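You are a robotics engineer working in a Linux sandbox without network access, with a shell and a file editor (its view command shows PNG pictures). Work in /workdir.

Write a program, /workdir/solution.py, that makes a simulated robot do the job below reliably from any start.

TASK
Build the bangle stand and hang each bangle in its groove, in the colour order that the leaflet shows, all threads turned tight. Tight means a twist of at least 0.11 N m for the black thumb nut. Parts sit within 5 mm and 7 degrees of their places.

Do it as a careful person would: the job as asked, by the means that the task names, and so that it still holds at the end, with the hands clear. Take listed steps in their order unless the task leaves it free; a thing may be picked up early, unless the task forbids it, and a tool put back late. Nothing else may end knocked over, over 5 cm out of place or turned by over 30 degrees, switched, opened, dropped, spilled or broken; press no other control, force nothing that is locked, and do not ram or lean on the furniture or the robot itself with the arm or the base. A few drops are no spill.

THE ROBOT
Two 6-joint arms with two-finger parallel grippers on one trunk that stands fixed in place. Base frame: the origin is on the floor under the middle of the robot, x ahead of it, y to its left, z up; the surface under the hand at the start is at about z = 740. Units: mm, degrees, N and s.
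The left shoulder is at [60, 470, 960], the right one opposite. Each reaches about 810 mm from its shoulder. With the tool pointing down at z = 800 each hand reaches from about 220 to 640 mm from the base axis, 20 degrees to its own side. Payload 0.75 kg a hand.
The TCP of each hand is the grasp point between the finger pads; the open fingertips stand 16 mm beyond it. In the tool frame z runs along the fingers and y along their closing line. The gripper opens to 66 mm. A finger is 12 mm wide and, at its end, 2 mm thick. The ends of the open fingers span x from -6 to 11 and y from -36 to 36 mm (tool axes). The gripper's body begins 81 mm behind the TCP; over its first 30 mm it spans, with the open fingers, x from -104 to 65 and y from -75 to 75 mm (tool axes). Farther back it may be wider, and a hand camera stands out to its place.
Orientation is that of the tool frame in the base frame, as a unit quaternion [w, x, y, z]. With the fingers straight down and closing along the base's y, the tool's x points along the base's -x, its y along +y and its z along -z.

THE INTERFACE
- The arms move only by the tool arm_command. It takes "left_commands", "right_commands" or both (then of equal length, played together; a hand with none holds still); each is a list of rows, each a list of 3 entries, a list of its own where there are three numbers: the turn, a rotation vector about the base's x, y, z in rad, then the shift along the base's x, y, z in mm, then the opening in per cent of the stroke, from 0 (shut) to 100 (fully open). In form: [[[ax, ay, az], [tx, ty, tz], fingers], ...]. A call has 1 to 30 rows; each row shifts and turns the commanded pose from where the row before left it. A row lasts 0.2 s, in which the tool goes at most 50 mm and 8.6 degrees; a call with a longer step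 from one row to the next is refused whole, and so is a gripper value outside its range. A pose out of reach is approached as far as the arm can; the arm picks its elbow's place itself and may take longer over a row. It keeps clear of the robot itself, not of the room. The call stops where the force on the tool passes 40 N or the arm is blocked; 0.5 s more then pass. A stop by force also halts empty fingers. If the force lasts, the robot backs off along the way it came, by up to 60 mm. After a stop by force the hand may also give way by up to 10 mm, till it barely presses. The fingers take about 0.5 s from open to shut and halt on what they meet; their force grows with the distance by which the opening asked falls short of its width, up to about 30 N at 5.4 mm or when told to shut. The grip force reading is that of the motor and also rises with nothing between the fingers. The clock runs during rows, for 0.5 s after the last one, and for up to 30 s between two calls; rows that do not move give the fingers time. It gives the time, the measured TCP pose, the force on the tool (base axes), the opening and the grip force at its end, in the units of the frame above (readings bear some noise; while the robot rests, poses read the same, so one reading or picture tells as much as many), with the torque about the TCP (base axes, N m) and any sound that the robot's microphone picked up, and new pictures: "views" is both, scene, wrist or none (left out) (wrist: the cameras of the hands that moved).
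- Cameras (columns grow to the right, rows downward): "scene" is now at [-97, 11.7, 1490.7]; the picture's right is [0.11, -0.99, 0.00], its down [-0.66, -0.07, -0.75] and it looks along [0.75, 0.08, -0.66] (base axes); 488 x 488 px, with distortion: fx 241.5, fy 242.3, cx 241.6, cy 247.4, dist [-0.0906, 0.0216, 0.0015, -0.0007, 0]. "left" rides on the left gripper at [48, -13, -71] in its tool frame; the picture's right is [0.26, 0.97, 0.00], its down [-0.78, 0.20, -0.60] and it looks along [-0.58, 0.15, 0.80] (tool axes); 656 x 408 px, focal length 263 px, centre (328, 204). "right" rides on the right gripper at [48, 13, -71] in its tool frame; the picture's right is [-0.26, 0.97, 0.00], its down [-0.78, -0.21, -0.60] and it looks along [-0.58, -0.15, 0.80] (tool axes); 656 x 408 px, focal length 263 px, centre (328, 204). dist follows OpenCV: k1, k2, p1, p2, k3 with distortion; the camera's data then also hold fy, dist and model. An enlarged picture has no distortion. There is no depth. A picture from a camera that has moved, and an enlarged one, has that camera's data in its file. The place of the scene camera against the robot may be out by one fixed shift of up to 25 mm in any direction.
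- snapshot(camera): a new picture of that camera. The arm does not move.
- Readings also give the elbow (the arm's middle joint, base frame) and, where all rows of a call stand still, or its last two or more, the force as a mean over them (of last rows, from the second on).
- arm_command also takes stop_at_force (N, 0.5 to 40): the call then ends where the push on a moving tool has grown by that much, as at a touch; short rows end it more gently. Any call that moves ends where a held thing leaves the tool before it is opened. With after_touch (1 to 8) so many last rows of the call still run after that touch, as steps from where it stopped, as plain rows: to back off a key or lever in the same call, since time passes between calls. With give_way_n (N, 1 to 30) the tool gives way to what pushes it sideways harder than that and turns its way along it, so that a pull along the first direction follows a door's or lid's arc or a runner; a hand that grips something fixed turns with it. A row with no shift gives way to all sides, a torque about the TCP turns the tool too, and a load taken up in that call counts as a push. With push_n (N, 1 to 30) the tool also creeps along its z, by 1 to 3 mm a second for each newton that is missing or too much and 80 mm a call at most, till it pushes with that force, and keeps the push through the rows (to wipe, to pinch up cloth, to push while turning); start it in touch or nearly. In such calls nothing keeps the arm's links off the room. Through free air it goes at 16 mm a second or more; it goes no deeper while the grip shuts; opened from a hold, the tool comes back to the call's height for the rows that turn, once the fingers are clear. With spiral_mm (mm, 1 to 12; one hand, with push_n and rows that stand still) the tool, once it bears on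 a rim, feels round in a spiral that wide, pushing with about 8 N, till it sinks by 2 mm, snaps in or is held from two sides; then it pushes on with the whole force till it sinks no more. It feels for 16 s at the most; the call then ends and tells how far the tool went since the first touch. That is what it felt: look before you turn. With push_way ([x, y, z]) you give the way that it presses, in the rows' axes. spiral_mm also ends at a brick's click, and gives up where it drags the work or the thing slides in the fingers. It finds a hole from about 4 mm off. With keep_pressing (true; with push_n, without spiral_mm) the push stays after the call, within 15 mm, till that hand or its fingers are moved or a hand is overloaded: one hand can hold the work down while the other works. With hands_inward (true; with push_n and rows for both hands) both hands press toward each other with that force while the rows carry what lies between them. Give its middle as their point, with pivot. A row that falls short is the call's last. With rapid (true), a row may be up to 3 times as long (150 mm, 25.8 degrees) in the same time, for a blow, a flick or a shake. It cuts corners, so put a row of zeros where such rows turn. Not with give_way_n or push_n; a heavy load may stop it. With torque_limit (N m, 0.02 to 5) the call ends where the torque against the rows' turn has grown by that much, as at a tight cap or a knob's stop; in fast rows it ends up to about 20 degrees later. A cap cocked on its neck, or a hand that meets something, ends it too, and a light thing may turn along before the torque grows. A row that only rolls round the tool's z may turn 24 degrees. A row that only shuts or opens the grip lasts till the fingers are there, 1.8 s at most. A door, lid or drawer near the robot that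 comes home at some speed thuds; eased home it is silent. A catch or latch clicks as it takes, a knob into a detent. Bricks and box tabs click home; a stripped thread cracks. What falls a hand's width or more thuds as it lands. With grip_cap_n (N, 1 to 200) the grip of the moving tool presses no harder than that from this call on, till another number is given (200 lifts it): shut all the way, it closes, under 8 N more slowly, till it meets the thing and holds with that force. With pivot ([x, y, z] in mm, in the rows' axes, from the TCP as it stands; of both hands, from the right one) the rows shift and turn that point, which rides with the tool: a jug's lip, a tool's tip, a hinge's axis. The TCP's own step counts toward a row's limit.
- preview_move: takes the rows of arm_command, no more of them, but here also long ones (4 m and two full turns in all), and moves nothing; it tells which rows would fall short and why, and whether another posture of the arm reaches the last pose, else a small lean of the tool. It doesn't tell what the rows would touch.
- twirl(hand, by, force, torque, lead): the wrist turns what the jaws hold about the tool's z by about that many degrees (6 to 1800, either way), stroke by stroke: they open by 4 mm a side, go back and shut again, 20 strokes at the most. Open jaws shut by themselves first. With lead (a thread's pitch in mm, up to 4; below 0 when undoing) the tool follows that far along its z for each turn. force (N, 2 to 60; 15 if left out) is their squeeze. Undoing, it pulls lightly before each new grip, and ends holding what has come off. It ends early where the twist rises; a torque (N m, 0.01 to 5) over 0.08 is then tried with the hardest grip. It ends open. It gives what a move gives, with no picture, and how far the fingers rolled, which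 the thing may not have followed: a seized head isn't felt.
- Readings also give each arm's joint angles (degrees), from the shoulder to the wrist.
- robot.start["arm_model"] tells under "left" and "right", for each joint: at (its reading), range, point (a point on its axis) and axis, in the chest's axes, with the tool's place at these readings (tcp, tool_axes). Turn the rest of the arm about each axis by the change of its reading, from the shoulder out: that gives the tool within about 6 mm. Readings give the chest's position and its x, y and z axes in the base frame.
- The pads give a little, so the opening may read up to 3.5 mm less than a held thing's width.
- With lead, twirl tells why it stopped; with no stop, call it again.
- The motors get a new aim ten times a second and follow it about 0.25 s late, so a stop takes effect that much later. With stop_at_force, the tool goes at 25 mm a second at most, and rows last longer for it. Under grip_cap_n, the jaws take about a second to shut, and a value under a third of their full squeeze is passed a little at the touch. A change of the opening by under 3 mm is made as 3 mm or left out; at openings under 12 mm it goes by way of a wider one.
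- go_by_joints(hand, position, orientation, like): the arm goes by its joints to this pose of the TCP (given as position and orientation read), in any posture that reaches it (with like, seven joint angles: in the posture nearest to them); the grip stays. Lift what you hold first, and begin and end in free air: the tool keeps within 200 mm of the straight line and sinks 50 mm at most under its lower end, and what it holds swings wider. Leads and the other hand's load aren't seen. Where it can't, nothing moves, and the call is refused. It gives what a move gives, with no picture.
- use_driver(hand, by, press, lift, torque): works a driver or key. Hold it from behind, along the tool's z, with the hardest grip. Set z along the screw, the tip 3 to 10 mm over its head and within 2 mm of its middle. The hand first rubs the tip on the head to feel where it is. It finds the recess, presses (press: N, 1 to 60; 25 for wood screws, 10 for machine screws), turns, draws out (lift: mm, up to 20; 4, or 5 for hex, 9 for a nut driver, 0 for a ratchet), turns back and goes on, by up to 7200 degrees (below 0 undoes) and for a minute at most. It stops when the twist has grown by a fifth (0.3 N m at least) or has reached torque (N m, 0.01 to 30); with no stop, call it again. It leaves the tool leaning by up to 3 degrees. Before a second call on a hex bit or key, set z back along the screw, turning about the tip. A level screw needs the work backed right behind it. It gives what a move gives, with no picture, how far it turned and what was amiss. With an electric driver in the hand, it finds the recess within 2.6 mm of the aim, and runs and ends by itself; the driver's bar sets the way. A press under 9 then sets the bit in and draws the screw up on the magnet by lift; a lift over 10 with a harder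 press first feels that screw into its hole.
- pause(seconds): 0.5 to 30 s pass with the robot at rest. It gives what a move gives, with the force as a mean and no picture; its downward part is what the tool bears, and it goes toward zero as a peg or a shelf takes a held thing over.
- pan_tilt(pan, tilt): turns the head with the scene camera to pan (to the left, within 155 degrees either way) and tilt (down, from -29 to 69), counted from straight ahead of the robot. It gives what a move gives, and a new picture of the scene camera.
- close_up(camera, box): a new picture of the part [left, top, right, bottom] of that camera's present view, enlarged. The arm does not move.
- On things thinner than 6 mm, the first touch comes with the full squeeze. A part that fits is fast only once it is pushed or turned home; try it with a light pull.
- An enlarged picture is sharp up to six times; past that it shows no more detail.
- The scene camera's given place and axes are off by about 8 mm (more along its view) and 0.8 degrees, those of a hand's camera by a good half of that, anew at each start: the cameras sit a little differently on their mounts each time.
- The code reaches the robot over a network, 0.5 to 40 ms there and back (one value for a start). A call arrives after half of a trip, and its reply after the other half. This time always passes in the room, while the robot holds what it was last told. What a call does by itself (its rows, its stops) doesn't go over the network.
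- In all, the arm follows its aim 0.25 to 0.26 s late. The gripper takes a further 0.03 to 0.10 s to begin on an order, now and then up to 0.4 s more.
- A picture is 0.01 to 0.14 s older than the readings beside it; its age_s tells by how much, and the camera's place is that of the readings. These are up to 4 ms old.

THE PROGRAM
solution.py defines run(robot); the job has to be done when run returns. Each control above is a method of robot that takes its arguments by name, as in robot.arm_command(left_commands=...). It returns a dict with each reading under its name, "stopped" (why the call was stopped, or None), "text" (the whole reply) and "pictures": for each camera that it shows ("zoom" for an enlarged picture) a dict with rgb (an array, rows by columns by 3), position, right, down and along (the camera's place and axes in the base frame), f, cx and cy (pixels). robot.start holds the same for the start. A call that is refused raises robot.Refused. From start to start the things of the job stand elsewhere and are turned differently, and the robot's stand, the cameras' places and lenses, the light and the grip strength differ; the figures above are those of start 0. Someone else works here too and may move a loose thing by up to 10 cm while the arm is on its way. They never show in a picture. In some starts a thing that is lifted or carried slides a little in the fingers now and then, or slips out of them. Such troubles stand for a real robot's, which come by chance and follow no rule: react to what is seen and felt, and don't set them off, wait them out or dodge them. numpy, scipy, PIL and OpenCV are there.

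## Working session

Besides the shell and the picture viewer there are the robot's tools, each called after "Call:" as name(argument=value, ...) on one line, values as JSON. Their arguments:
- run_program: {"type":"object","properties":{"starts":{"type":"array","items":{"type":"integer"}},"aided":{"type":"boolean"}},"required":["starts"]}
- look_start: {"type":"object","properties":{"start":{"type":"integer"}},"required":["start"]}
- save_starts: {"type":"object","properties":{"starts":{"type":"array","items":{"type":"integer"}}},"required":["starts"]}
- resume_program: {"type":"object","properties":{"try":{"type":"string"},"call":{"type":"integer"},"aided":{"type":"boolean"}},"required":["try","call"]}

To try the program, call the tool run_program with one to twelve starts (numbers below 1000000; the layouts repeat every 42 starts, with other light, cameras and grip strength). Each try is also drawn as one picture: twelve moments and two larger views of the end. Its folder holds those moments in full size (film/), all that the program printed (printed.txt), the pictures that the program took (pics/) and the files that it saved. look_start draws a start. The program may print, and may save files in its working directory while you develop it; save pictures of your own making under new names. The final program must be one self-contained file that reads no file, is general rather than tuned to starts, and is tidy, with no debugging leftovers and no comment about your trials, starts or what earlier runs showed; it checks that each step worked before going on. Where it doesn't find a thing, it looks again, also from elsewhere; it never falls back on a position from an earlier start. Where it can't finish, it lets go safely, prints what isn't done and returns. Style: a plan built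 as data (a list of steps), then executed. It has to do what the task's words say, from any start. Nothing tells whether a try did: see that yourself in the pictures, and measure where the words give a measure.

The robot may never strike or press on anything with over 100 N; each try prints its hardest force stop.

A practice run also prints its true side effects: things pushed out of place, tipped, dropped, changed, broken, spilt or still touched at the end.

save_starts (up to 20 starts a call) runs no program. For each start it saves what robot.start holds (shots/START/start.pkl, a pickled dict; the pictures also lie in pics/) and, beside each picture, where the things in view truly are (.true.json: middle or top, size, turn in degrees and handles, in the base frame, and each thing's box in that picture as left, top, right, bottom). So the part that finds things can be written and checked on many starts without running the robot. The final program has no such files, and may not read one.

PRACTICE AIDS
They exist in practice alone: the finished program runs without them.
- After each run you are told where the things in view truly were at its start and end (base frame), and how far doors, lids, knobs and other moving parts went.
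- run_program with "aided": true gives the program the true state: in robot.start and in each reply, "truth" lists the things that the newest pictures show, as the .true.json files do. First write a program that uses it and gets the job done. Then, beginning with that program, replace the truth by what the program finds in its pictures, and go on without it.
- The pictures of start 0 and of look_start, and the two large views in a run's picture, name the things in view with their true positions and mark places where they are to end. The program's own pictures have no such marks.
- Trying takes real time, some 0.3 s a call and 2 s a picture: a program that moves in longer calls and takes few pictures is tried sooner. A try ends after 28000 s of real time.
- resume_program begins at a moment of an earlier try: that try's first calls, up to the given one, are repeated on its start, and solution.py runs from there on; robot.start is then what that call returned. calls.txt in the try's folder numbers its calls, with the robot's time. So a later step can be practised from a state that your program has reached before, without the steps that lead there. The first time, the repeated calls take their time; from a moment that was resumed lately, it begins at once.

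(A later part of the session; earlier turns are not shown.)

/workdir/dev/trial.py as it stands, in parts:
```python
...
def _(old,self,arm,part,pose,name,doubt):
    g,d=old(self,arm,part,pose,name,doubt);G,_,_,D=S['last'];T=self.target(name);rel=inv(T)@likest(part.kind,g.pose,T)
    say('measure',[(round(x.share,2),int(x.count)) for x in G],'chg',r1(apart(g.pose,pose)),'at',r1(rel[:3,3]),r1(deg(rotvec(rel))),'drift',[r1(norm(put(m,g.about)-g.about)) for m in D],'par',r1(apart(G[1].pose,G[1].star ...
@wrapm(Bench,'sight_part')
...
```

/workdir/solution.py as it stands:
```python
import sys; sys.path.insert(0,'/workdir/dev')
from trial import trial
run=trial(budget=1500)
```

```bash
cd /workdir; cat src/70_skills.py src/80_plan.py
```

```text
# ------------------------------------------------------------ getting ready

def clear_view(bench):
    for arm in bench.arms:
        arm.follow(paced(arm, [arm.q, arm.joints_for(PARK[arm.hand])])).go()


def level_head(bench):
    """Find the foot, and correct the head's height and tilt so that the foot lies level on the table."""
    seen = bench.search_foot(spread([1, 1, 4], 20)).pose
    upright = turn_about(bench.head.pose[:3, 3], np.cross(seen[:3, 2], EZ))
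    correction = shift(z=FOOT_TOP - (upright @ seen)[2, 3]) @ upright
    bench.head.pose, seen = correction @ bench.head.pose, correction @ seen
    bench.foot.pose, bench.foot.place = level(seen[:3, 3], yaw_of(seen[:3, 0])), "foot"


def find_tray(bench, overview, side):
    """A tray's pose, from its dark floor and then its wooden rim, and a view of it."""
    _, rough = find_rectangle(overview, is_darker, TRAY_HALF, 200, 25, shift(470, 300 * side, TRAY_FLOOR),
                              (150, 110), 4.0, range(-24, 25, 6))
    view = bench.look(bench.head, square(rough[:3, 3], 150, 60), 20)
    _, pose = find_rectangle(view, is_wood, TRAY_HALF, 6, 6, level(rough[:3, 3]), 60, 2.0, range(-24, 25, 2))
    score, pose = find_rectangle(view, is_wood, TRAY_HALF, 5, 5, pose, 6, 1.5, np.arange(-1.5, 2, 0.5))
    if score < 0.1:
        raise Trouble("a tray is not in sight")
    return pose


def find_leaflet(overview, tray):
    """The leaflet stands behind a tray: its lower edge is a dark line, and its print is busy."""
    _, pose = find_line(overview, shift(tray[0, 3] + 240, tray[1, 3] + 40, TABLE), (110, 150), range(-12, 26), dark_line)
    colour, valid = overview.plan(pose @ turned(y=-75) @ shift(x=140), (110, 400), 4.0)
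    busy = (np.abs(np.diff(colour.mean(-1), axis=1)).clip(0, 8) * valid[:, 1:]).mean(1)
    return pose @ shift(y=4 * np.convolve(busy, np.ones(100), "same").argmax() - 400)


def fill_slots(bench, parts, slots):
    """Tell which of these parts stands in which slot of a holder."""
    view = bench.look(bench.head, np.vstack([put(slot, part.shape.corners) for slot in slots for part in parts]), 15)
    scores = np.array([likeness(view, part.shape, slots, bench.things()) for part in parts])
    for row, column in zip(*linear_sum_assignment(-scores)):
        parts[row].pose = slots[column]
    for part in parts:
        guess = Guess(part.shape, part.pose, spread(2, [2, 2, 1])).fit([view], bench.things(part), (6, 3, 2))
        part.pose = guess.pose if guess.share > 0.2 else None


def survey(bench):
    overview = bench.look(bench.head, WORK_AREA, 0)
    left, right = (find_tray(bench, overview, side) for side in (1, -1))
    _, bench.edge = find_line(overview, shift((left + right)[0, 3] / 2 - 220, 0, TABLE), (80, 300), range(-4, 5), brightening)
    bench.fixtures = [(TRAY, left), (POST_HOLDER, left), (TRAY, right), (RACK, right), (SIGN_HOLDER, right),
                      (LEAFLET, find_leaflet(overview, right))]
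    trays = {"post": left, "roll": left, "bangle": right, "nut": right, "sign": right}
    bench.parts = [bench.foot] + [Part(place.part, trays[place.part.split()[-1]][:3, 3]) for place in PLACES.values()]
    for family, slots in (("post", POST_SLOTS), ("bangle", RACK_SLOTS), ("sign", SIGN_SLOTS)):
        fill_slots(bench, [part for part in bench.parts if part.name.endswith(family)],
                   [trays[family] @ slot for slot in slots])
    for part in bench.parts:
        if part.pose is None:
            bench.find(part, bench.head, part.seen, 230)


def calibration_poses(bench, arm):
    """Poses in which a hand's camera sees the foot, with the joints as different as may be."""
    space, toward = bench.space(arm), yaw_of(bench.foot.pose[:3, 3] - arm.shoulder)
    for swing, tilt, height in ((0, 0, 1010), (-65, 12, 960), (-50, -22, 930), (0, 30, 900),
                                (55, -20, 960), (70, 20, 990), (20, -10, 900)):
        pose = tool_pose([0, 0, height], toward + swing, tilt)
        eye, sight = put(pose, arm.mount[:3, 3]), pose[:3, :3] @ unit([-0.33, 0, 1])
        pose[:2, 3] = (bench.foot.pose[:3, 3] - eye - sight * (FOOT_TOP - eye[2]) / sight[2])[:2]
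        for nearer in range(0, 200, 10):
            option = shift(*-nearer * heading(toward)) @ pose
            q = arm.joints_for(option)
            if within_range(q, 8) and min(space.gap(*body) for body in moving_bodies(arm, q)) >= ROOMY:
                yield option
                break


def calibrate(bench, hand):
    """Learn where an arm and its camera truly are, from views of its fingers and of the foot."""
    arm = next(arm for arm in bench.arms if arm.hand == hand)
    for number, pose in enumerate(calibration_poses(bench, arm)):
        bench.travel(arm, pose, 40.0)
        if number == 0:
            arm.sight_fingers()
        bench.locate_foot()
        arm.sight(FOOT, bench.foot.pose, bench.things(bench.foot))
    bench.park(arm)
    if sum(q is not None for q, *_ in arm.sights) < 4:
        raise Trouble(f"the {hand} camera does not see the foot")


def reach_in(arm, tool, grasp, force=FULL_GRIP):
    """Close in on a grasp from the standoff, and shut the jaws on it."""
    for back, step in ((13, 15), (0, 5)):
        pose = tool @ shift(z=-back)
        arm.line(pose, step).go().settle(pose, within=1.3, turn_within=1.5, tries=3)
    width = arm.grip(force)
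    if not -min(2.5, 0.7 * grasp.width) < width - grasp.width < (3 if grasp.lean is IDENTITY else 7):
        let_go(arm, grasp.opening)
        raise Trouble(f"the {arm.hand} hand closed to {width:.0f} mm instead of {grasp.width:.0f}")


def let_go(arm, opening, back=STANDOFF):
    """Take all strain off, open the jaws and draw back."""
    arm.load = None
    arm.relax().jaws(opening).go(free=False)
    poses = [arm.pose @ shift(z=-share * back) for share in (1, 0.7, 0.4)]
    arm.line(next((pose for pose in poses if within_range(arm.joints_for(pose))), arm.pose), 10).go()


def slide_foot(bench, arm, grasp, path):
    """Pull the foot along a path. It trails the soft arm, so each pull is reckoned from where it has got to."""
    bench.park(bench.other(arm))
    arm.opening = grasp.opening
    bench.travel(arm, bench.foot.pose @ grasp.pose @ shift(z=-STANDOFF))
    planned = bench.foot.pose
    bench.locate_foot()
    guess = Guess(FOOT, bench.foot.pose, spread(1, 3)).fit([arm.look()], bench.things(bench.foot))
    if guess.share < 0.4 or apart(planned, bench.foot.pose)[0] > 8:
        raise Trouble("the foot is no longer where it was")
    reach_in(arm, guess.pose @ grasp.pose, grasp)
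    hold, lead = inv(bench.foot.pose) @ arm.pose, bench.foot.pose
    for goal in path[1:-1:2] + 2 * path[-1:]:
        before, lead = lead, goal @ inv(bench.foot.pose) @ lead
        count = int(max(np.divide(apart(before, lead), (10, 5)))) + 1
        joints = [arm.joints_for(blend(before, lead, (i + 1) / count) @ hold) for i in range(count)]
        if not all(within_range(q) for q in joints) or max(np.divide(apart(lead, goal), (45, 22))) > 1:
            break
        arm.follow(joints).go(free=False)
        trailing = arm.pose @ inv(hold)
        bench.locate_foot(level(np.r_[trailing[:2, 3], FOOT_TOP], yaw_of(trailing[:3, 0])))
    let_go(arm, grasp.opening)


def bring_foot(bench):
    """Slide and turn the foot to where both arms can work over it."""
    for part in bench.parts:
        if part.pose is None:
            bench.seek(part)
    for _ in range(6):
        bench.locate_foot()
        floor = FootMap(bench)
        for arm, grasp, region, goal in floor.strokes():
            tool = bench.foot.pose @ grasp.pose
            if tightness(Space(bench.things(bench.foot)), arm, [tool, tool @ shift(z=-STANDOFF)], grasp.opening) < np.inf:
                slide_foot(bench, arm, grasp, floor.path(region, goal))
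                break
        else:
            return


# ---------------------------------------------------------------- assembly

def pick_visit(bench, arm, part, pose):
    way = part.kind.lift * EZ if part.kind.gates or not part.place else 8 * EZ
    return Visit(Space(bench.things(part)), arm, pose, way, part.kind.symmetries, part.kind.grasps, taking=True)


def place_visit(bench, arm, part, name, grasps):
    end, start = put(target := bench.target(name), way_in(name))
    return Visit(Space(bench.things(part)), arm, frame(target[:3, :3], end), start - end,
                 part.kind.symmetries, grasps, tilt=0 if part.kind.gates else 30)


def direct_choice(bench, part, pose, name):
    """The best way to take a part at a pose and bring it to a place without letting go."""
    return min((choose(pick_visit(bench, arm, part, pose), place_visit(bench, arm, part, name, part.kind.grasps))
                for arm in bench.arms), key=first)


def free_rests(bench, part):
    """Poses in which a part can be put down with room around it, those nearest to the stand first."""
    space, trays = Space(bench.things(part)), [pose[1, 3] for shape, pose in bench.fixtures if shape is TRAY]
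    spots = [np.array([bench.edge[0, 3] + x, y, 0]) for x in range(45, 330, 30) for y in np.arange(min(trays) - 90, max(trays), 30)]
    for spot in sorted(spots, key=lambda spot: norm((spot - bench.foot.pose[:3, 3])[:2] * [1.5, 1])):
        spot[2] = bench.ground(spot)
        for rest, yaws in part.kind.rests:
            steady = np.ptp(put(rest, part.shape.corners)[:, 2]) < 40
            for yaw in range(0, int(yaws[-1]) + 1, 45) if steady else ():
                pose = level(spot, yaw) @ shift(*-put(rest, part.shape.middle)[:2]) @ rest
                corners = put(pose, part.shape.corners)
                if (corners[:, 0].min() > bench.edge[0, 3] + 15 and space.gap(part.shape, shift(z=14) @ pose) > 13
                        and all(bench.ground(corner) == spot[2] for corner in corners[::5])):
                    yield pose


def take(bench, part, choice):
    arm, grasp = choice.arm, choice.grasp
    bench.watch(bench.other(arm))
    planned = part.pose @ choice.symmetries[0]
    part.pose, arm.opening = planned, grasp.opening
    bench.travel(arm, planned @ grasp.pose @ grasp.lean @ shift(z=-STANDOFF))
    seen = bench.sight_part(arm, part)
    if max(np.divide(apart(seen, planned), (14, 20))) > 1:
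        part.pose = seen
        raise Trouble(f"the {part.name} lies otherwise than it seemed")
    tool, lift = seen @ grasp.pose @ grasp.lean, part.kind.lift if part.kind.gates or not part.place else 8
    reach_in(arm, tool, grasp, FULL_GRIP if grasp.lean is IDENTITY else 8)
    arm.load, arm.held, arm.grasp, part.place = part, inv(grasp.pose), grasp, None
    arm.line(shift(z=lift) @ tool, 10).go(free=False)
    if arm.squeeze != FULL_GRIP:
        arm.grip()


def put_down(bench, arm, pose=None):
    """Set the held part down: at a pose, or wherever there is room."""
    part, grasp = arm.load, arm.grasp._replace(pose=inv(arm.held))
    for pose in islice(free_rests(bench, part), 60) if pose is None else [pose]:
        choice = choose(Visit(bench.space(arm), arm, shift(z=1) @ pose, 30 * EZ, part.kind.symmetries, [grasp]), effort=60)
        if choice.arm:
            tool = pose @ choice.symmetries[0] @ grasp.pose
            bench.travel(arm, shift(z=30) @ tool)
            arm.line(shift(z=6) @ tool, 8).go().settle(shift(z=6) @ tool, within=2, turn_within=2, tries=2)
            arm.push(tool, -2 * EZ, tool[:3, 3])
            part.pose = pose
            return let_go(arm, grasp.opening)
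    raise Trouble(f"there is no room to put the {part.name} down")


def detour(bench, part, name):
    """Put a part down in a pose from which it can go to its place; failing that, in another way than it lies."""
    picks, fallback = [pick_visit(bench, arm, part, part.pose) for arm in bench.arms], None
    for pose in islice(free_rests(bench, part), 80):
        choice = min((choose(pick, Visit(pick.space, pick.arm, shift(z=1) @ pose, 30 * EZ, pick.symmetries, pick.grasps),
                             effort=80) for pick in picks), key=first)
        if choice.arm and direct_choice(bench, part, pose, name).arm:
            fallback = choice, pose
            break
        if choice.arm and not fallback and apart(likest(part.kind, pose, part.pose), part.pose)[1] > 40:
            fallback = choice, pose
    if not fallback:
        raise Trouble(f"the {part.name} cannot be taken where it lies")
    take(bench, part, fallback[0])
    put_down(bench, fallback[0].arm, fallback[1])


def fetch(bench, name):
    """Have a part for a place in a hand, and return that arm."""
    for _ in range(4):
        holder = next((arm for arm in bench.arms if arm.load), None)
        if holder:
            return holder
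        parts = [part for part in bench.parts if part.name == PLACES[name].part and part.place in (None, name)]
        for part in parts:
            if part.pose is None:
                bench.seek(part)
        parts = [part for part in parts if part.place] or [part for part in parts if part.pose is not None]
        if not parts:
            raise Trouble(f"the {PLACES[name].part} is nowhere to be seen")
        choice, part = min(((direct_choice(bench, part, part.pose, name), part) for part in parts), key=lambda pair: pair[0].cost)
        if choice.arm:
            take(bench, part, choice)
        else:
            detour(bench, part, name)
    raise Trouble(f"there is no way to bring the {PLACES[name].part} to its place")


class Fitting:
    """A held part on its way into a place. Points are given in the place's frame, for the part's origin."""

    def __init__(self, bench, arm, name):
        self.bench, self.arm, self.name, self.kind = bench, arm, name, arm.load.kind
        self.end, self.start = way_in(name)
        self.symmetry = inv(likest(self.kind, arm.pose @ arm.held, bench.target(name))) @ arm.pose @ arm.held

    def tool(self, point):
        return self.bench.target(self.name) @ shift(*point) @ self.symmetry @ inv(self.arm.held)

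    def where(self):
        return put(inv(self.bench.target(self.name)), (self.arm.pose @ self.arm.held)[:3, 3])

    def measure(self):
        self.bench.measure_load(self.arm, self.name)

    def settle(self, point, **options):
        tip = point + EZ * self.kind.shape.corners[:, 2].min() * bool(self.kind.gates)
        return self.arm.settle(self.tool(point), put(self.bench.target(self.name), tip), **options)

    def under_way(self):
        """Whether the part is between the start of its way and the end, or on its roll."""
        way, here = self.start - self.end, self.where() - self.end
        along = here @ unit(way)
        upright = apart(self.symmetry, inv(self.bench.target(self.name)) @ self.arm.pose @ self.arm.held)[1] < 10
        return upright and -25 < along < norm(way) - 10 and norm(here - along * unit(way)) < 15

    def approach(self):
        """Bring the part to the start of its way in, and see how it sits in the hand there."""
        if self.under_way():
            return self.measure()
        for _ in range(3):
            self.bench.locate_foot()
            grasp = self.arm.grasp._replace(pose=inv(self.arm.held))
            choice = choose(place_visit(self.bench, self.arm, self.arm.load, self.name, [grasp]))
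            if not choice.arm:
                put_down(self.bench, self.arm)
                raise Trouble("the part cannot be brought to its place as it is held")
            self.symmetry = choice.symmetries[0]
            planned = self.tool(self.start)
            self.bench.travel(self.arm, planned)
            self.bench.locate_foot()
            self.measure()
            if max(np.divide(apart(self.tool(self.start), planned), (12, 7))) < 1:
                return

    def enter(self, gate):
        """Line the part up just over a gate and ease it in; if it lands on the rim, try a little to the side."""
        for offset in [0 * EX] * 2 + [0.9 * heading(yaw) for yaw in (0, 180, 90, 270)]:
            self.arm.line(self.tool((gate + 4) * EZ), 6).go()
            self.settle((gate + 3) * EZ, within=1.2, weights=(1, 1, 0.6), tries=3)
            self.measure()
            self.settle(offset + (gate + 1.5) * EZ, within=0.5, turn_within=1.0, weights=(1, 1, 0.35))
            self.settle(offset + (gate - 5) * EZ, within=0.6, turn_within=1.5, weights=(1, 1, 0.4), tries=4, free=False)
            if self.where()[2] < gate - 3:
                return
        raise Trouble(f"the {self.arm.load.name} does not go in")

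    def insert(self):
        for gate in self.kind.gates:
            if self.where()[2] > gate - 4:
                self.enter(gate)
        for force, rock in ((4, 0 * EX), (9, 1.5 * EX), (9, -1.5 * EX), (12, 1.5 * EY), (12, -1.5 * EY)):
            tip = self.bench.target(self.name)[:3, 3]
            self.arm.line(self.tool(self.end), 4).go(free=False)
            self.arm.push(turn_about(tip, rad(rock)) @ self.tool(self.end), -force * EZ, tip)
            self.measure()
            if self.where()[2] < self.end[2] + 2:
                return
            if self.where()[2] > self.kind.gates[-1] - 2:
                break
        raise Trouble(f"the {self.arm.load.name} does not go home")

    def thread(self):
        """Pass a bangle over its roll, clear of it, and lower it into the groove."""
        if not self.under_way():
            self.arm.line(self.tool(self.start), 10).go()
            self.settle(self.start, within=2.0, turn_within=2.5, tries=3)
        self.arm.line(self.tool(self.end), 10).go()
        self.measure()
        self.settle(self.end - 3 * EZ, within=1.5, turn_within=1.5, tries=3)
        self.settle(5.5 * EZ, within=1.2, turn_within=1.5, tries=3, free=False)


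def mount(bench, name):
    """Fetch a part, put it in its place, let go, and see that it sits there."""
    arm = fetch(bench, name)
    part, fitting = arm.load, Fitting(bench, arm, name)
    bench.watch(bench.other(arm))
    fitting.approach()
    fitting.insert() if part.kind.gates else fitting.thread()
    part.pose, part.place = bench.target(name) @ shift(z=part.kind.stop), name
    let_go(arm, arm.grasp.opening)
    bench.inspect(arm, name)
    distance, angle = bench.misfit(name, part.kind.stop)
    if distance > 3.5 or angle > (10 if part.kind.stop else 5.5):
        raise Trouble(f"the {name} sits {distance:.1f} mm and {angle:.1f} degrees from its place")


NUT_OPENING, NUT_DEPTH = 35, 2.8


def turning_range(bench, nut):
    """The arm, the slant and the range of yaws with which a nut is best turned."""
    space, options = Space(bench.things(nut)), [(np.inf,)]
    for tilt, arm in product(sorted(range(-24, 25, 6), key=abs), bench.arms):
        if (tilt / 9) ** 2 > min(options, key=first)[0]:
            break
        yaws = yaw_of(nut.pose[:3, 3] - arm.shoulder) + np.arange(150, -151, -15)
        tools = np.array([[pinch(nut.pose[:3, 3], yaw, tilt, NUT_DEPTH) @ shift(z=z) for z in (6, -24)] for yaw in yaws])
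        costs = reach_cost(arm, tools[:, 0, :3, 3] - (HAND + 6) * tools[:, 0, :3, 2])
        costs = np.array([cost if cost == np.inf else cost + tightness(space, arm, pair @ shift(z=-3), NUT_OPENING)
                          for cost, pair in zip(costs, tools)])
        runs, count = ndimage.label(costs < np.inf)
        for run in range(1, count + 1):
            if (runs == run).sum() > 3:
                span = np.ptp(yaws[runs == run])
                options.append((400 / span + (tilt / 9) ** 2 + 0.3 * costs[runs == run].mean(), arm, tilt, yaws[runs == run]))
    if len(options) == 1:
        raise Trouble("no arm can turn the nut")
    _, arm, tilt, yaws = min(options, key=first)
    return arm, tilt, np.linspace(yaws[0], yaws[-1], int(np.ptp(yaws) / 19) + 2)


def tighten(bench, name):
    """Run a nut down stroke by stroke, till the fingers slip on it under their hardest grip."""
    if not bench.mounted(name):
        mount(bench, name)
    nut = bench.mounted(name)
    arm, tilt, yaws = turning_range(bench, nut)
    bench.watch(bench.other(arm))
    arm.opening, stroke = NUT_OPENING, np.ptp(yaws) / 360
    bench.travel(arm, pinch(nut.pose[:3, 3], yaws[0], tilt, NUT_DEPTH) @ shift(z=-24))
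    twists, turns, looked, tight = [], 0.0, -np.inf, 0
    while True:
        if turns - looked > 2 or tight >= 2:
            drift, looked = bench.inspect(arm, name), turns
            left = put(inv(bench.target(name)), nut.pose[:3, 3])[2]
            if left < 1.8 and (tight >= 2 or turns > THREAD + 3.5):
                return let_go(arm, NUT_OPENING, 30)
            if tight >= 4 or turns > 2 * THREAD + 2 or bench.misfit(name)[0] > THREAD + 4:
                let_go(arm, NUT_OPENING, 30)
                raise Trouble(f"the {name} does not run down")
            # The post wobbles in its hole, so the hand aims at the middle of that play.
            seat = put(drift, np.r_[put(bench.foot.pose, on_foot(name)[:3, 3])[:2], bench.target(name)[2, 3]])

        def tool(yaw):
            height = np.clip(left - (turns - looked) - (yaws[0] - yaw) / 360, 0, THREAD)
            return pinch(seat + height * EZ, yaw, tilt, NUT_DEPTH)

        if apart(arm.pose, tool(yaws[0]))[0] > 8:
            arm.line(tool(yaws[0]), 6).go()
        arm.settle(tool(yaws[0]), within=1.5, turn_within=2.0, tries=3)
        joints = [arm.joints_for(tool(yaw)) for yaw in yaws]
        if not all(within_range(q) for q in joints):
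            raise Trouble(f"the {name} is out of reach")
        arm.jaws(0).follow(joints[1:], rapid=True).go(free=False, rapid=True)
        if arm.width > 15:
            tight = tight + 1 if arm.moment[2] > min(np.median(twists or [1]), 0.075) + 0.09 else 0
            twists.append(arm.moment[2])
            turns += stroke
        else:
            looked, turns = -np.inf, turns + 0.2
        arm.relax().jaws(NUT_OPENING).follow(joints[-2::-1], rapid=True).go(rapid=True)


def review(bench):
    """Look over the bangles once more, and hang anew any that has left its groove."""
    for name, place in PLACES.items():
        if not KINDS[place.part].gates:
            if bench.mounted(name):
                for arm in bench.arms:
                    bench.watch(arm)
                bench.inspect(bench.arm_near(bench.target(name)[:3, 3]), name)
            if not bench.mounted(name) or max(np.divide(bench.misfit(name), (4.5, 6.5))) > 1:
                mount(bench, name)


def rest_hands(bench):
    for arm in bench.arms:
        if arm.load:
            put_down(bench, arm)
    bench.park(*bench.arms)


def recover(bench):
    """After trouble: note what has been dropped, and take empty hands away from whatever they are at."""
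    for arm in bench.arms:
        arm.cancel()
        if arm.load and not arm.holds():
            arm.load.lose((arm.pose @ arm.held)[:3, 3])
            arm.load = None
        if not arm.load and bench.fixtures and bench.space(arm).gap(*arm.bodies()[0]) < 8:
            let_go(arm, max(arm.opening, arm.width + 12))


# ---------------------------------------------------------------- the plan

Step = namedtuple("Step", "title action arguments", defaults=((),))
ATTEMPTS = 5


def steps_for(name):
    yield Step(f"put the {name} in its place", mount, (name,))
    if PLACES[name].part == "nut":
        yield Step(f"turn the {name} tight", tighten, (name,))


PLAN = [
    Step("take the hands out of the view", clear_view),
    Step("find the foot", level_head),
    Step("find the parts", survey),
    *[Step(f"calibrate the {hand} arm", calibrate, (hand,)) for hand in SIDE],
    Step("set the foot where both arms reach it", bring_foot),
    *[step for name in PLACES for step in steps_for(name)],
    Step("check the stand", review),
]
LAST_STEP = Step("take the hands away", rest_hands)


def carry_out(bench, step, refused):
    """Try a step till it has worked. Returns whether it has."""
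    for attempt in range(ATTEMPTS):
        try:
            if attempt:
                recover(bench)
            step.action(bench, *step.arguments)
            return True
        except (Trouble, refused) as trouble:
            print(f"Trying to {step.title}: {trouble}")
    return False


def run(robot):
    bench, steps = Bench(robot), list(PLAN)
    while steps and carry_out(bench, steps[0], robot.Refused):
        steps.pop(0)
    with suppress(Trouble, robot.Refused):
        recover(bench)
    if not carry_out(bench, LAST_STEP, robot.Refused):
        steps.append(LAST_STEP)
    print("Not done: " + "; ".join(step.title for step in steps) if steps else "The stand is built and the bangles hang.")
```

```bash
cd /workdir; sed -i 's/(round(x.share,2),int(x.count))/(round(float(x.share),2),int(x.count))/' dev/trial.py; sed -i 's/budget=1500/budget=2000/' solution.py; cat dev/rec.py dev/lib.py
```

```text
import pickle,numpy as np,io
def statics():
    import lib
    out={}
    def walk(n,o,d):
        if type(o).__name__ in('Shape','Kind'):
            out[n]=o
            if type(o).__name__=='Kind': walk(n+'.shape',o.shape,d)
        elif isinstance(o,dict) and d<2:
            for k,v in o.items(): walk(f'{n}[{k}]',v,d+1)
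    for n,o in vars(lib).items():
        if n.isupper(): walk(n,o,0)
    return out
class Rec:
    "logs every call"
    def __init__(s,robot):
        s._r=robot;s.log=[('start',{},s._strip(robot.start))];s.start=robot.start;s.Refused=robot.Refused;s.base=0
    def _strip(s,r):
        o={k:v for k,v in r.items() if k!='pictures'}
        o['pictures']={c:{k:v for k,v in p.items() if k!='rgb'} for c,p in r.get('pictures',{}).items()}
        return o
    def __getattr__(s,n):
        f=getattr(s._r,n)
        def g(**k):
            r=f(**k);s.log.append((n,k,s._strip(r)));return r
        return g
    def save(s): pickle.dump(s.log,open('log.pkl','wb'))
    def calls(s): return s.base+len(s.log)-1
    def mark(s,name,obj):
        names={id(o):n for n,o in statics().items()}
        class P(pickle.Pickler):
            def persistent_id(_,o): return 'robot' if o is s else names.get(id(o))
        P(open(f'mark_{name}.pkl','wb')).dump((s.calls(),obj))
    def load(s,path):
        class U(pickle.Unpickler):
            def persistent_load(_,i): return s if i=='robot' else statics()[i]
        s.base,obj=U(open('/workdir/runs/'+path,'rb')).load();return obj
"dev: the library as a module"
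import glob
import os
for _f in sorted(glob.glob('/workdir/src/*.py')):
  if os.path.basename(_f)<os.environ.get('UPTO','99'): exec(compile(open(_f).read(),_f,'exec'))
np.set_printoptions(precision=2,suppress=True,linewidth=170)
def draw(view,items=(),fit=None,sc=1,others=()):
    im=cv2.resize(np.clip(view.image,0,255).astype(np.uint8)[...,::-1],None,fx=sc,fy=sc,interpolation=cv2.INTER_CUBIC)
    def dot(u,c):
        u=(u+.5)*sc-.5
        if np.abs(u).max()<5000: cv2.circle(im,(int(round(u[0]*8)),int(round(u[1]*8))),5,c,-1,cv2.LINE_AA,3)
    for shape,pose in items:
        for sk in shape.skins:
            for r in visible_edges(shape,sk,pose,view,others,0): dot(view.project(put(pose,r[:3])),(0,0,255))
        if not shape.skins:
            for p in shape.points: dot(view.project(put(pose,p)),(255,0,0))
    return im
def montage(ims,n,out='/tmp/m.png',sc=1):
    H=max(i.shape[0] for i in ims);W=max(i.shape[1] for i in ims);o=np.zeros(((len(ims)+n-1)//n*H,n*W,3),np.uint8)
    for k,i in enumerate(ims): o[k//n*H:k//n*H+i.shape[0],k%n*W:k%n*W+i.shape[1]]=i
    cv2.imwrite(out,o if sc==1 else cv2.resize(o,None,fx=sc,fy=sc,interpolation=cv2.INTER_AREA))
def grid(view,pose,half,step,tick=5,gain=1.):
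    c,ok=view.plan(pose,half,step);im=np.ascontiguousarray(np.clip(c*ok[...,None]*gain,0,255).astype(np.uint8)[...,::-1])
    ov=im.copy()
    for x in np.arange(-(half[0]//tick)*tick,half[0],tick):
        u=int(round((x+half[0])/step));cv2.line(ov,(u,0),(u,im.shape[0]),(0,255,0) if x else (0,0,255),1)
        if x%(2*tick)==0:cv2.putText(im,'%d'%x,(u+1,10),0,.35,(255,255,255),1)
    for y in np.arange(-(half[1]//tick)*tick,half[1],tick):
        u=int(round((y+half[1])/step));cv2.line(ov,(0,u),(im.shape[1],u),(0,255,0) if y else (0,0,255),1)
        if y%(2*tick)==0:cv2.putText(im,'%d'%y,(0,u-1),0,.35,(255,255,255),1)
    return cv2.addWeighted(im,.75,ov,.25,0)
def tri(*pairs):
    A=np.zeros((3,3));b=np.zeros(3)
    for v,u in pairs:
        d=unit(v.rays(u));P=np.eye(3)-np.outer(d,d);A+=P;b+=P@v.eye
    return np.linalg.solve(A,b)
def truth(s):
    import json
    return json.load(open(glob.glob(f'/workdir/shots/{s%42}/pics/*scene*.true.json')[0]))['things']
```

Call:
run_program(starts=[46,48,84,51], aided=true)

```text
start 46: the program ran to its end; ended at 173 s after 208 calls; force stops 0; side effects: none; picture: runs/028_start46/film.png
truly, at the start (base frame, mm): bangle stand foot middle [499.0, 81.0, 752.0], turned 75.0 degrees; price sign middle [585.0, -282.0, 772.0], turned -88.0 degrees; short post middle [561.0, 288.0, 801.0], turned -106.0 degrees; long velvet roll middle [365.0, 388.0, 764.0], turned -110.0 degrees; red bangle middle [492.0, -223.0, 777.0], turned -88.0 degrees; orange bangle middle [397.0, -143.0, 777.0], turned -88.0 degrees; yellow bangle middle [403.0, -311.0, 777.0], turned -88.0 degrees; green bangle middle [493.0, -265.0, 777.0], turned -88.0 degrees; middling post middle [597.0, 419.0, 826.0], turned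 -106.0 degrees; long velvet roll middle [599.0, 475.0, 760.0], turned 164.0 degrees; teal bangle middle [400.0, -227.0, 777.0], turned -88.0 degrees; blue bangle middle [489.0, -139.0, 777.0], turned -88.0 degrees; purple bangle middle [495.0, -307.0, 777.0], turned -88.0 degrees; pink bangle middle [398.0, -185.0, 777.0], turned -88.0 degrees; tall post middle [579.0, 353.0, 851.0], turned -106.0 degrees; short velvet roll middle [468.0, 322.0, 764.0], turned 92.0 degrees
truly, at the end (base frame, mm): bangle stand foot middle [366.0, 22.0, 752.0], turned 12.0 degrees; price sign middle [585.0, -282.0, 772.0], turned -88.0 degrees; short post middle [561.0, 288.0, 801.0], turned -106.0 degrees; long velvet roll middle [365.0, 388.0, 764.0], turned -110.0 degrees; red bangle middle [492.0, -223.0, 777.0], turned -88.0 degrees; orange bangle middle [397.0, -143.0, 777.0], turned -88.0 degrees; yellow bangle middle [403.0, -311.0, 777.0], turned -88.0 degrees; green bangle middle [493.0, -265.0, 777.0], turned -88.0 degrees; middling post middle [597.0, 419.0, 826.0], turned -106.0 degrees; long velvet roll middle [599.0, 475.0, 760.0], turned 164.0 degrees; teal bangle middle [400.0, -227.0, 777.0], turned -88.0 degrees; blue bangle middle [489.0, -139.0, 777.0], turned -88.0 degrees; purple bangle middle [495.0, -307.0, 777.0], turned -88.0 degrees; pink bangle middle [398.0, -185.0, 777.0], turned -88.0 degrees; tall post middle [579.0, 353.0, 851.0], turned -106.0 degrees; short velvet roll middle [468.0, 322.0, 764.0], turned 92.0 degrees
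.5]
   178 sight left True 0.94 243 chg [0.9, 0.3] res [[2.4, 1.5], [0.7, 0.5], [0.5, 0.1], [0.8, 0.2], [1.6, 0.3], [1.1, 0.1], [1.0, 0.2], [1.6, 0.2], [0.1, 0.0], [0.5, 0.1]]
   179 travel right [570.7, -271.8, 844.9] tilt 4 q [20, 44, 62, -1, 69, 106] off [3.4, -1.4, 4.4]
   180   identify sign [575.0, -268.9, 772.1] 0.72
Trying to put the sign in its place: the sign is no longer where it was
   181 travel left [290.0, 440.0, 1060.0] tilt 0 q [9, -20, 111, 3, 92, 14] off [0.0, 1.1, -2.7]
   182 travel right [290.0, -430.0, 1060.0] tilt 0 q [6, -23, 113, 0, 89, 3] off [-1.0, 0.3, -1.4]
   185   identify sign [579.0, -270.9, 766.0] 1.33
   186   identify sign [602.8, -282.8, 746.0] 1.31
   187   identify sign [720.0, -127.9, 766.0] 0.0
   188   identify sign [493.6, -171.6, 766.0] 0.0
   189   identify sign [485.7, -125.9, 766.0] 0.0
   189 find sign [575.0, -268.9, 772.1] ([574.1, -268.3, 746.6], [-0.0, 0.0, 1.0])
   190 travel left [162.7, 260.9, 1036.3] tilt 44 q [79, -45, 142, -29, 51, 53] off [0.8, -0.9, 1.9]
   192 sight left True 0.91 237 chg [0.1, 0.0] res [[2.4, 1.5], [0.7, 0.5], [0.5, 0.1], [0.9, 0.2], [1.6, 0.2], [1.1, 0.1], [1.0, 0.2], [1.6, 0.2], [0.1, 0.1], [0.4, 0.1], [0.2, 0.0]]
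   193 travel right [571.4, -275.2, 841.3] tilt 4 q [18, 44, 64, 2, 68, 100] off [1.3, -1.5, 1.9]
   194   identify sign [574.3, -269.2, 768.6] 0.73
Trying to put the sign in its place: the sign is no longer where it was
   195 travel left [290.0, 440.0, 1060.0] tilt 0 q [9, -20, 111, 3, 91, 14] off [1.0, 0.5, -3.9]
   196 travel right [290.0, -430.0, 1060.0] tilt 0 q [7, -22, 113, 0, 89, 3] off [-0.1, 0.2, -2.8]
   199   identify sign [580.3, -271.2, 766.0] 1.29
   200   identify sign [604.1, -283.1, 746.0] 1.34
   201   identify sign [721.2, -128.2, 766.0] 0.0
   202   identify sign [494.9, -171.9, 766.0] 0.0
   203   identify sign [486.9, -126.2, 766.0] 0.0
   203 find sign [574.3, -269.2, 768.6] ([582.9, -272.0, 738.4], [-0.0, 0.0, 1.0])
   204 travel left [162.7, 260.9, 1036.3] tilt 44 q [80, -45, 142, -30, 51, 54] off [0.5, -1.1, 3.2]
   206 sight left True 0.9 232 chg [0.1, 0.0] res [[2.4, 1.5], [0.7, 0.5], [0.5, 0.1], [0.9, 0.2], [1.6, 0.2], [1.1, 0.1], [1.0, 0.2], [1.6, 0.2], [0.1, 0.0], [0.3, 0.0], [0.2, 0.0], [0.3, 0.0]]
   207 travel right [579.5, -277.6, 833.2] tilt 4 q [18, 46, 61, 1, 68, 102] off [0.3, -0.7, 3.3]
   208   identify sign [583.0, -272.6, 760.4] 0.86
Trying to put the sign in its place: the sign is no longer where it was
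GAVE UP
real 370

start 48: the program ran to its end; ended at 134 s after 167 calls; force stops 0; side effects: none; picture: runs/028_start48/film.png
truly, at the start (base frame, mm): bangle stand foot middle [598.0, -60.0, 752.0], turned -88.0 degrees; price sign middle [695.0, -377.0, 772.0], turned -90.0 degrees; short post middle [683.0, 202.0, 801.0], turned -89.0 degrees; long velvet roll middle [476.0, 193.0, 764.0], turned -85.0 degrees; red bangle middle [603.0, -315.0, 777.0], turned -90.0 degrees; orange bangle middle [511.0, -231.0, 777.0], turned -90.0 degrees; yellow bangle middle [511.0, -399.0, 777.0], turned -90.0 degrees; green bangle middle [603.0, -357.0, 777.0], turned -90.0 degrees; middling post middle [681.0, 338.0, 826.0], turned -89.0 degrees; long velvet roll middle [546.0, 269.0, 764.0], turned -89.0 degrees; teal bangle middle [511.0, -315.0, 777.0], turned -90.0 degrees; blue bangle middle [603.0, -231.0, 777.0], turned -90.0 degrees; purple bangle middle [603.0, -399.0, 777.0], turned -90.0 degrees; pink bangle middle [511.0, -273.0, 777.0], turned -90.0 degrees; tall post middle [682.0, 270.0, 851.0], turned -89.0 degrees; short velvet roll middle [623.0, 227.0, 764.0], turned -73.0 degrees
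truly, at the end (base frame, mm): bangle stand foot middle [436.0, -50.0, 751.0], turned -176.0 degrees; price sign middle [695.0, -377.0, 772.0], turned -90.0 degrees; short post middle [683.0, 202.0, 801.0], turned -89.0 degrees; long velvet roll middle [476.0, 193.0, 764.0], turned -85.0 degrees; red bangle middle [603.0, -315.0, 777.0], turned -90.0 degrees; orange bangle middle [511.0, -231.0, 777.0], turned -90.0 degrees; yellow bangle middle [511.0, -399.0, 777.0], turned -90.0 degrees; green bangle middle [603.0, -357.0, 777.0], turned -90.0 degrees; middling post middle [681.0, 338.0, 826.0], turned -89.0 degrees; long velvet roll middle [546.0, 269.0, 764.0], turned -89.0 degrees; teal bangle middle [511.0, -315.0, 777.0], turned -90.0 degrees; blue bangle middle [603.0, -231.0, 777.0], turned -90.0 degrees; purple bangle middle [603.0, -399.0, 777.0], turned -90.0 degrees; pink bangle middle [511.0, -273.0, 777.0], turned -90.0 degrees; tall post middle [682.0, 270.0, 851.0], turned -89.0 degrees; white bangle middle [511.0, -357.0, 777.0], turned -90.0 degrees
 1.8], [0.8, 0.5], [1.3, 0.2], [1.4, 0.1], [3.9, 0.7], [0.7, 0.2], [1.5, 0.2], [0.5, 0.0], [0.7, 0.1]]
    74 travel right [290.0, -430.0, 1060.0] tilt 0 q [7, -26, 114, 1, 92, 6] off [1.8, 0.5, 0.1]
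== 5 set the foot where both arms reach it (call 74, sim 57, real 127, cpu 12)
    75 slide right [-96.1, -2.9, 10.4] to [574.8, -31.5] -50.1 7
    76 travel right [519.9, -71.0, 813.4] tilt 30 q [31, 47, 69, 34, 53, -79] off [1.0, 1.6, 2.4]
    81 settle [-2.4, -0.3, -0.3] -> [-0.4, 0.3, 0.8] 0.2 n 2 
    83 grip 46.5
    85 foot [607.0, -34.0] -10.3 0.95 vs expected [3.0, 2.1]
    87 foot [597.2, -21.4] -26.8 0.98 vs expected [2.6, 2.0]
    89 foot [587.2, -22.3] -42.1 0.95 vs expected [4.0, 2.5]
    91 foot [576.0, -29.8] -49.4 0.92 vs expected [4.7, 2.7]
    93 foot [575.2, -30.1] -50.1 0.93 vs expected [5.0, 2.6]
    96 slide right [112.1, -2.9, 10.4] to [455.2, -30.1] -95.1 13
    97 travel right [627.7, -132.4, 813.4] tilt 30 q [28, 49, 66, 10, 37, -18] off [1.8, -1.3, 2.9]
   103 settle [-1.2, 1.9, 0.7] -> [2.3, 1.3, 2.9] 0.9 n 3 NO
   105 grip 16.5
   107 foot [570.4, -16.7] -63.4 0.98 vs expected [1.9, 1.5]
   109 foot [547.8, -15.3] -80.2 0.93 vs expected [0.8, 1.2]
   111 foot [532.3, -25.8] -84.3 0.95 vs expected [6.4, 1.9]
   115 foot [513.7, -33.9] -84.4 0.98 vs expected [11.3, 5.3]
   117 foot [489.5, -36.4] -86.7 0.99 vs expected [10.9, 4.2]
Trying to set the foot where both arms reach it: the foot is not in sight
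   126 foot [465.7, -32.1] -87.4 0.81 vs expected [24.2, 0.7]
   126 slide left [-96.1, -5.1, 8.7] to [455.7, -22.1] -94.9 1
   127 travel right [290.0, -430.0, 1060.0] tilt 0 q [6, -26, 115, 2, 92, 5] off [-1.7, -1.2, -2.6]
   128 travel left [444.6, 63.2, 816.2] tilt 15 q [53, 46, 66, -14, 60, -117] off [1.3, -0.1, 4.3]
   134 settle [0.0, 1.4, -0.5] -> [0.0, -0.7, 0.3] 0.4 n 3 
   138 settle [0.6, -0.4, 2.0] -> [0.1, 0.3, 0.1] 0.3 n 3 
   139 grip 46.5
   141 foot [459.6, -26.3] -92.3 0.57 vs expected [3.0, 1.7]
   143 foot [455.7, -22.5] -94.9 0.57 vs expected [2.8, 1.5]
   146 slide left [-96.1, -2.7, 9.0] to [465.7, -32.5] -79.9 2
   147 travel left [461.2, 73.5, 818.0] tilt 0 q [47, 54, 50, 0, 77, -137] off [-3.5, 1.6, -1.8]
   153 settle [2.0, -2.5, 4.2] -> [0.4, -0.4, 1.2] 0.2 n 3 NO
   157 settle [0.5, -0.8, 2.3] -> [-0.4, 0.2, -1.8] 0.1 n 3 NO
   158 grip 46.5
Trying to set the foot where both arms reach it: the foot is not in sight
Trying to set the foot where both arms reach it: the foot is not in sight
GAVE UP
real 294

start 84: the program ran to its end; ended at 168 s after 202 calls; force stops 0; side effects: none; picture: runs/028_start84/film.png
truly, at the start (base frame, mm): bangle stand foot middle [459.0, 92.0, 752.0], turned -87.0 degrees; price sign middle [526.0, -270.0, 772.0], turned -80.0 degrees; short post middle [528.0, 290.0, 801.0], turned -102.0 degrees; long velvet roll middle [320.0, 355.0, 764.0], turned 91.0 degrees; red bangle middle [426.0, -224.0, 777.0], turned -80.0 degrees; orange bangle middle [321.0, -156.0, 777.0], turned -80.0 degrees; yellow bangle middle [349.0, -322.0, 777.0], turned -80.0 degrees; green bangle middle [433.0, -265.0, 777.0], turned -80.0 degrees; middling post middle [557.0, 423.0, 826.0],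 turned -102.0 degrees; long velvet roll middle [410.0, 384.0, 764.0], turned -102.0 degrees; teal bangle middle [335.0, -239.0, 777.0], turned -80.0 degrees; blue bangle middle [412.0, -141.0, 777.0], turned -80.0 degrees; purple bangle middle [440.0, -307.0, 777.0], turned -80.0 degrees; pink bangle middle [328.0, -198.0, 777.0], turned -80.0 degrees; tall post middle [543.0, 356.0, 851.0], turned -102.0 degrees; short velvet roll middle [482.0, 319.0, 764.0], turned -108.0 degrees
truly, at the end (base frame, mm): bangle stand foot middle [309.0, 10.0, 752.0], turned 8.0 degrees; price sign middle [324.0, -93.0, 777.0], turned 8.0 degrees; short post middle [528.0, 290.0, 801.0], turned -102.0 degrees; long velvet roll middle [320.0, 355.0, 764.0], turned 91.0 degrees; red bangle middle [425.0, -224.0, 777.0], turned -81.0 degrees; orange bangle middle [321.0, -156.0, 777.0], turned -81.0 degrees; yellow bangle middle [348.0, -322.0, 777.0], turned -81.0 degrees; green bangle middle [432.0, -265.0, 777.0], turned -81.0 degrees; middling post middle [557.0, 423.0, 826.0], turned -102.0 degrees; long velvet roll middle [410.0, 384.0, 764.0], turned -102.0 degrees; teal bangle middle [335.0, -239.0, 777.0], turned -81.0 degrees; blue bangle middle [412.0, -141.0, 777.0], turned -81.0 degrees; purple bangle middle [439.0, -307.0, 778.0], turned -81.0 degrees; pink bangle middle [328.0, -198.0, 778.0], turned -81.0 degrees; tall post middle [543.0, 356.0, 851.0], turned -102.0 degrees; short velvet roll middle [482.0, 319.0, 764.0], turned -108.0 degrees
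3.4, -273.3, 746.2], [-0.1, 0.1, 1.0])
   148 travel left [167.9, 263.3, 1036.3] tilt 44 q [76, -53, 146, -18, 49, 30] off [2.1, 1.1, 2.1]
   150 sight left True 0.98 257 chg [0.2, 0.0] res [[7.5, 4.1], [3.5, 0.5], [2.2, 0.3], [0.6, 0.2], [0.8, 0.2], [0.1, 0.1], [2.3, 0.1], [0.3, 0.1], [0.3, 0.1], [0.2, 0.0]]
   151 travel right [540.0, -280.3, 840.7] tilt 4 q [22, 40, 72, 2, 71, 95] off [-2.2, 1.2, 2.2]
   152   identify sign [534.8, -274.3, 768.1] 0.9
Trying to put the sign in its place: the sign is no longer where it was
   153 travel left [290.0, 440.0, 1060.0] tilt 0 q [7, -26, 117, 4, 91, 7] off [-2.9, -0.2, -3.0]
   154 travel right [290.0, -430.0, 1060.0] tilt 0 q [12, -24, 114, -1, 91, 9] off [2.0, 1.1, 0.8]
   157   identify sign [554.7, -288.2, 746.0] 1.22
   158   identify sign [538.8, -276.3, 766.0] 1.2
   159   identify sign [677.8, -157.2, 766.0] 0.0
   160   identify sign [675.8, -161.1, 746.0] 0.0
   161   identify sign [431.6, -145.2, 766.0] 0.0
   161 find sign [534.8, -274.3, 768.1] ([533.6, -273.2, 746.0], [-0.1, 0.1, 1.0])
   162 travel left [167.9, 263.3, 1036.3] tilt 44 q [78, -53, 145, -19, 49, 32] off [0.6, -1.3, 4.4]
   164 sight left True 0.99 251 chg [0.1, 0.0] res [[7.5, 4.1], [3.5, 0.5], [2.1, 0.3], [0.6, 0.2], [0.9, 0.2], [0.1, 0.1], [2.3, 0.2], [0.4, 0.1], [0.3, 0.1], [0.1, 0.0], [0.2, 0.1]]
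   165 travel right [540.3, -280.4, 840.5] tilt 5 q [21, 40, 72, 3, 71, 94] off [-0.7, -1.2, 1.1]
   166 sight_part [3.1, 0.3, -0.2] 3.6 0.88 45
   170 settle [2.1, -1.7, 1.2] -> [-1.4, -1.7, 0.1] 0.4 n 3 NO
   172 grip 3.5
   174 grip 2.7
   176 travel right [336.9, -93.2, 834.0] tilt 0 q [56, 31, 90, -2, 59, 45] off [-2.0, -0.3, -1.5]
   180 measure [(0.43, 70), (0.93, 195)] chg [2.1, 5.4] at [-0.6, 0.1, 28.3] [-3.9, 4.4, 0.7] drift [0.2, 0.5, 2.4] par [0.6, 0.0]
   182 settle [-1.9, 0.4, -0.7] -> [0.1, 0.7, -1.5] 0.7 n 1 
   185 measure [(0.52, 92), (0.95, 197)] chg [1.9, 2.2] at [0.8, -0.2, 9.6] [-0.3, 1.3, -2.1] drift [0.1, 0.7, 2.2] par [0.4, 0.1]
   191 settle [0.1, 0.8, -1.9] -> [-0.0, -0.7, 0.8] 1.6 n 6 NO
   192 settle [-0.0, -0.7, 7.3] -> [0.1, 0.4, 1.1] 1.4 n 1 
   197 measure [(0.66, 72), (0.97, 201)] chg [2.8, 1.8] at [4.1, 1.0, -0.8] [-0.1, -1.6, -1.2] drift [0.1, 0.8, 2.6] par [0.2, 0.0]
   202 measure [(0.51, 139), (0.99, 253)] chg [3.8, 3.5] at [2.4, 0.3, 3.0] [0.8, -1.7, -2.9] drift [0.3, 0.9, 2.7] par [0.1, 0.0]
Trying to put the sign in its place: the sign sits 3.9 mm and 3.5 degrees from its place
GAVE UP
real 363

start 51: the program ran to its end; ended at 135 s after 176 calls; force stops 0; side effects: none; picture: runs/028_start51/film.png
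truly, at the start (base frame, mm): bangle stand foot middle [504.0, 9.0, 752.0], turned -88.0 degrees; price sign middle [593.0, -349.0, 772.0], turned -92.0 degrees; short post middle [601.0, 245.0, 801.0], turned -100.0 degrees; long velvet roll middle [418.0, 348.0, 764.0], turned -100.0 degrees; red bangle middle [504.0, -283.0, 777.0], turned -92.0 degrees; orange bangle middle [415.0, -196.0, 777.0], turned -92.0 degrees; yellow bangle middle [409.0, -364.0, 777.0], turned -92.0 degrees; green bangle middle [503.0, -325.0, 777.0], turned -92.0 degrees; long velvet roll middle [479.0, 336.0, 764.0], turned -100.0 degrees; teal bangle middle [412.0, -280.0, 777.0], turned -92.0 degrees; blue bangle middle [507.0, -199.0, 777.0], turned -92.0 degrees; purple bangle middle [501.0, -367.0, 777.0], turned -92.0 degrees; pink bangle middle [414.0, -238.0, 777.0], turned -92.0 degrees; tall post middle [613.0, 312.0, 851.0], turned -100.0 degrees; short velvet roll middle [513.0, 240.0, 764.0], turned 82.0 degrees; white bangle middle [411.0, -322.0, 777.0], turned -92.0 degrees
truly, at the end (base frame, mm): bangle stand foot middle [370.0, -29.0, 752.0], turned -4.0 degrees; price sign middle [593.0, -349.0, 772.0], turned -92.0 degrees; short post middle [601.0, 245.0, 801.0], turned -100.0 degrees; long velvet roll middle [418.0, 348.0, 764.0], turned -100.0 degrees; red bangle middle [504.0, -283.0, 777.0], turned -92.0 degrees; orange bangle middle [415.0, -196.0, 777.0], turned -92.0 degrees; yellow bangle middle [409.0, -364.0, 777.0], turned -92.0 degrees; green bangle middle [503.0, -325.0, 777.0], turned -92.0 degrees; middling post middle [625.0, 379.0, 826.0], turned -100.0 degrees; long velvet roll middle [479.0, 336.0, 764.0], turned -100.0 degrees;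 teal bangle middle [412.0, -280.0, 777.0], turned -92.0 degrees; blue bangle middle [507.0, -199.0, 777.0], turned -92.0 degrees; purple bangle middle [501.0, -367.0, 777.0], turned -92.0 degrees; pink bangle middle [414.0, -238.0, 777.0], turned -92.0 degrees; tall post middle [613.0, 312.0, 851.0], turned -100.0 degrees; short velvet roll middle [513.0, 240.0, 764.0], turned 82.0 degrees
 146 sight left True 0.97 238 chg [1.1, 0.1] res [[4.4, 2.2], [0.8, 0.3], [1.4, 0.2], [1.2, 0.2], [0.8, 0.2], [0.4, 0.1], [0.4, 0.1], [0.5, 0.1], [0.3, 0.1], [0.7, 0.1]]
   147 travel right [571.0, -368.2, 844.2] tilt 2 q [13, 44, 63, 0, 71, 108] off [0.4, -1.8, 2.7]
   148   identify sign [572.9, -364.8, 771.3] 0.82
Trying to put the sign in its place: the sign is no longer where it was
   149 travel left [290.0, 440.0, 1060.0] tilt 0 q [5, -19, 112, -2, 90, 5] off [-0.6, -0.2, -6.6]
   150 travel right [290.0, -430.0, 1060.0] tilt 0 q [14, -19, 109, 0, 90, 18] off [0.1, -0.4, -1.8]
   153   identify sign [580.8, -368.8, 766.0] 1.29
   154   identify sign [602.7, -384.7, 746.0] 1.39
   155   identify sign [499.4, -263.5, 766.0] 0.0
   156   identify sign [501.4, -219.9, 766.0] 0.0
   157   identify sign [499.4, -307.2, 766.0] 0.0
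   157 find sign [572.9, -364.8, 771.3] ([580.6, -369.0, 745.2], [-0.0, -0.0, 1.0])
   158 travel left [246.1, 230.1, 1036.3] tilt 44 q [34, -33, 136, 31, 43, -49] off [0.8, 0.6, 3.3]
   160 sight left True 0.97 237 chg [0.2, 0.0] res [[4.5, 2.3], [0.8, 0.4], [1.5, 0.2], [1.3, 0.2], [0.8, 0.2], [0.5, 0.1], [0.4, 0.1], [0.5, 0.1], [0.4, 0.1], [0.5, 0.1], [0.6, 0.1]]
   161 travel right [579.7, -369.4, 840.3] tilt 2 q [12, 46, 59, 2, 73, -75] off [-0.9, 3.3, 1.0]
   162   identify sign [580.4, -369.7, 767.2] 0.0
Trying to put the sign in its place: the sign is no longer where it was
   163 travel left [290.0, 440.0, 1060.0] tilt 0 q [5, -20, 112, -2, 90, 5] off [-0.7, -0.2, -3.9]
   164 travel right [290.0, -430.0, 1060.0] tilt 0 q [14, -19, 109, 0, 90, 17] off [0.9, 0.9, -1.6]
   167   identify sign [580.4, -369.7, 766.0] 1.29
   168   identify sign [602.2, -385.6, 746.0] 1.37
   169   identify sign [501.0, -264.5, 766.0] 0.0
   170   identify sign [503.0, -220.8, 766.0] 0.0
   171   identify sign [501.0, -308.2, 766.0] 0.0
   171 find sign [580.4, -369.7, 767.2] ([580.5, -369.2, 745.1], [-0.0, -0.0, 1.0])
   172 travel left [246.1, 230.1, 1036.3] tilt 44 q [34, -33, 135, 31, 44, -48] off [1.4, 0.6, 3.5]
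   174 sight left True 0.97 239 chg [0.1, 0.0] res [[4.5, 2.3], [0.8, 0.4], [1.5, 0.2], [1.3, 0.2], [0.8, 0.2], [0.6, 0.1], [0.4, 0.1], [0.6, 0.1], [0.4, 0.1], [0.4, 0.1], [0.5, 0.1], [0.4, 0.1]]
   175 travel right [576.3, -369.4, 840.0] tilt 5 q [13, 43, 66, 1, 66, -74] off [-0.8, 2.6, 1.7]
   176   identify sign [580.5, -369.9, 767.1] 0.62
Trying to put the sign in its place: the sign is no longer where it was
GAVE UP
real 305
```

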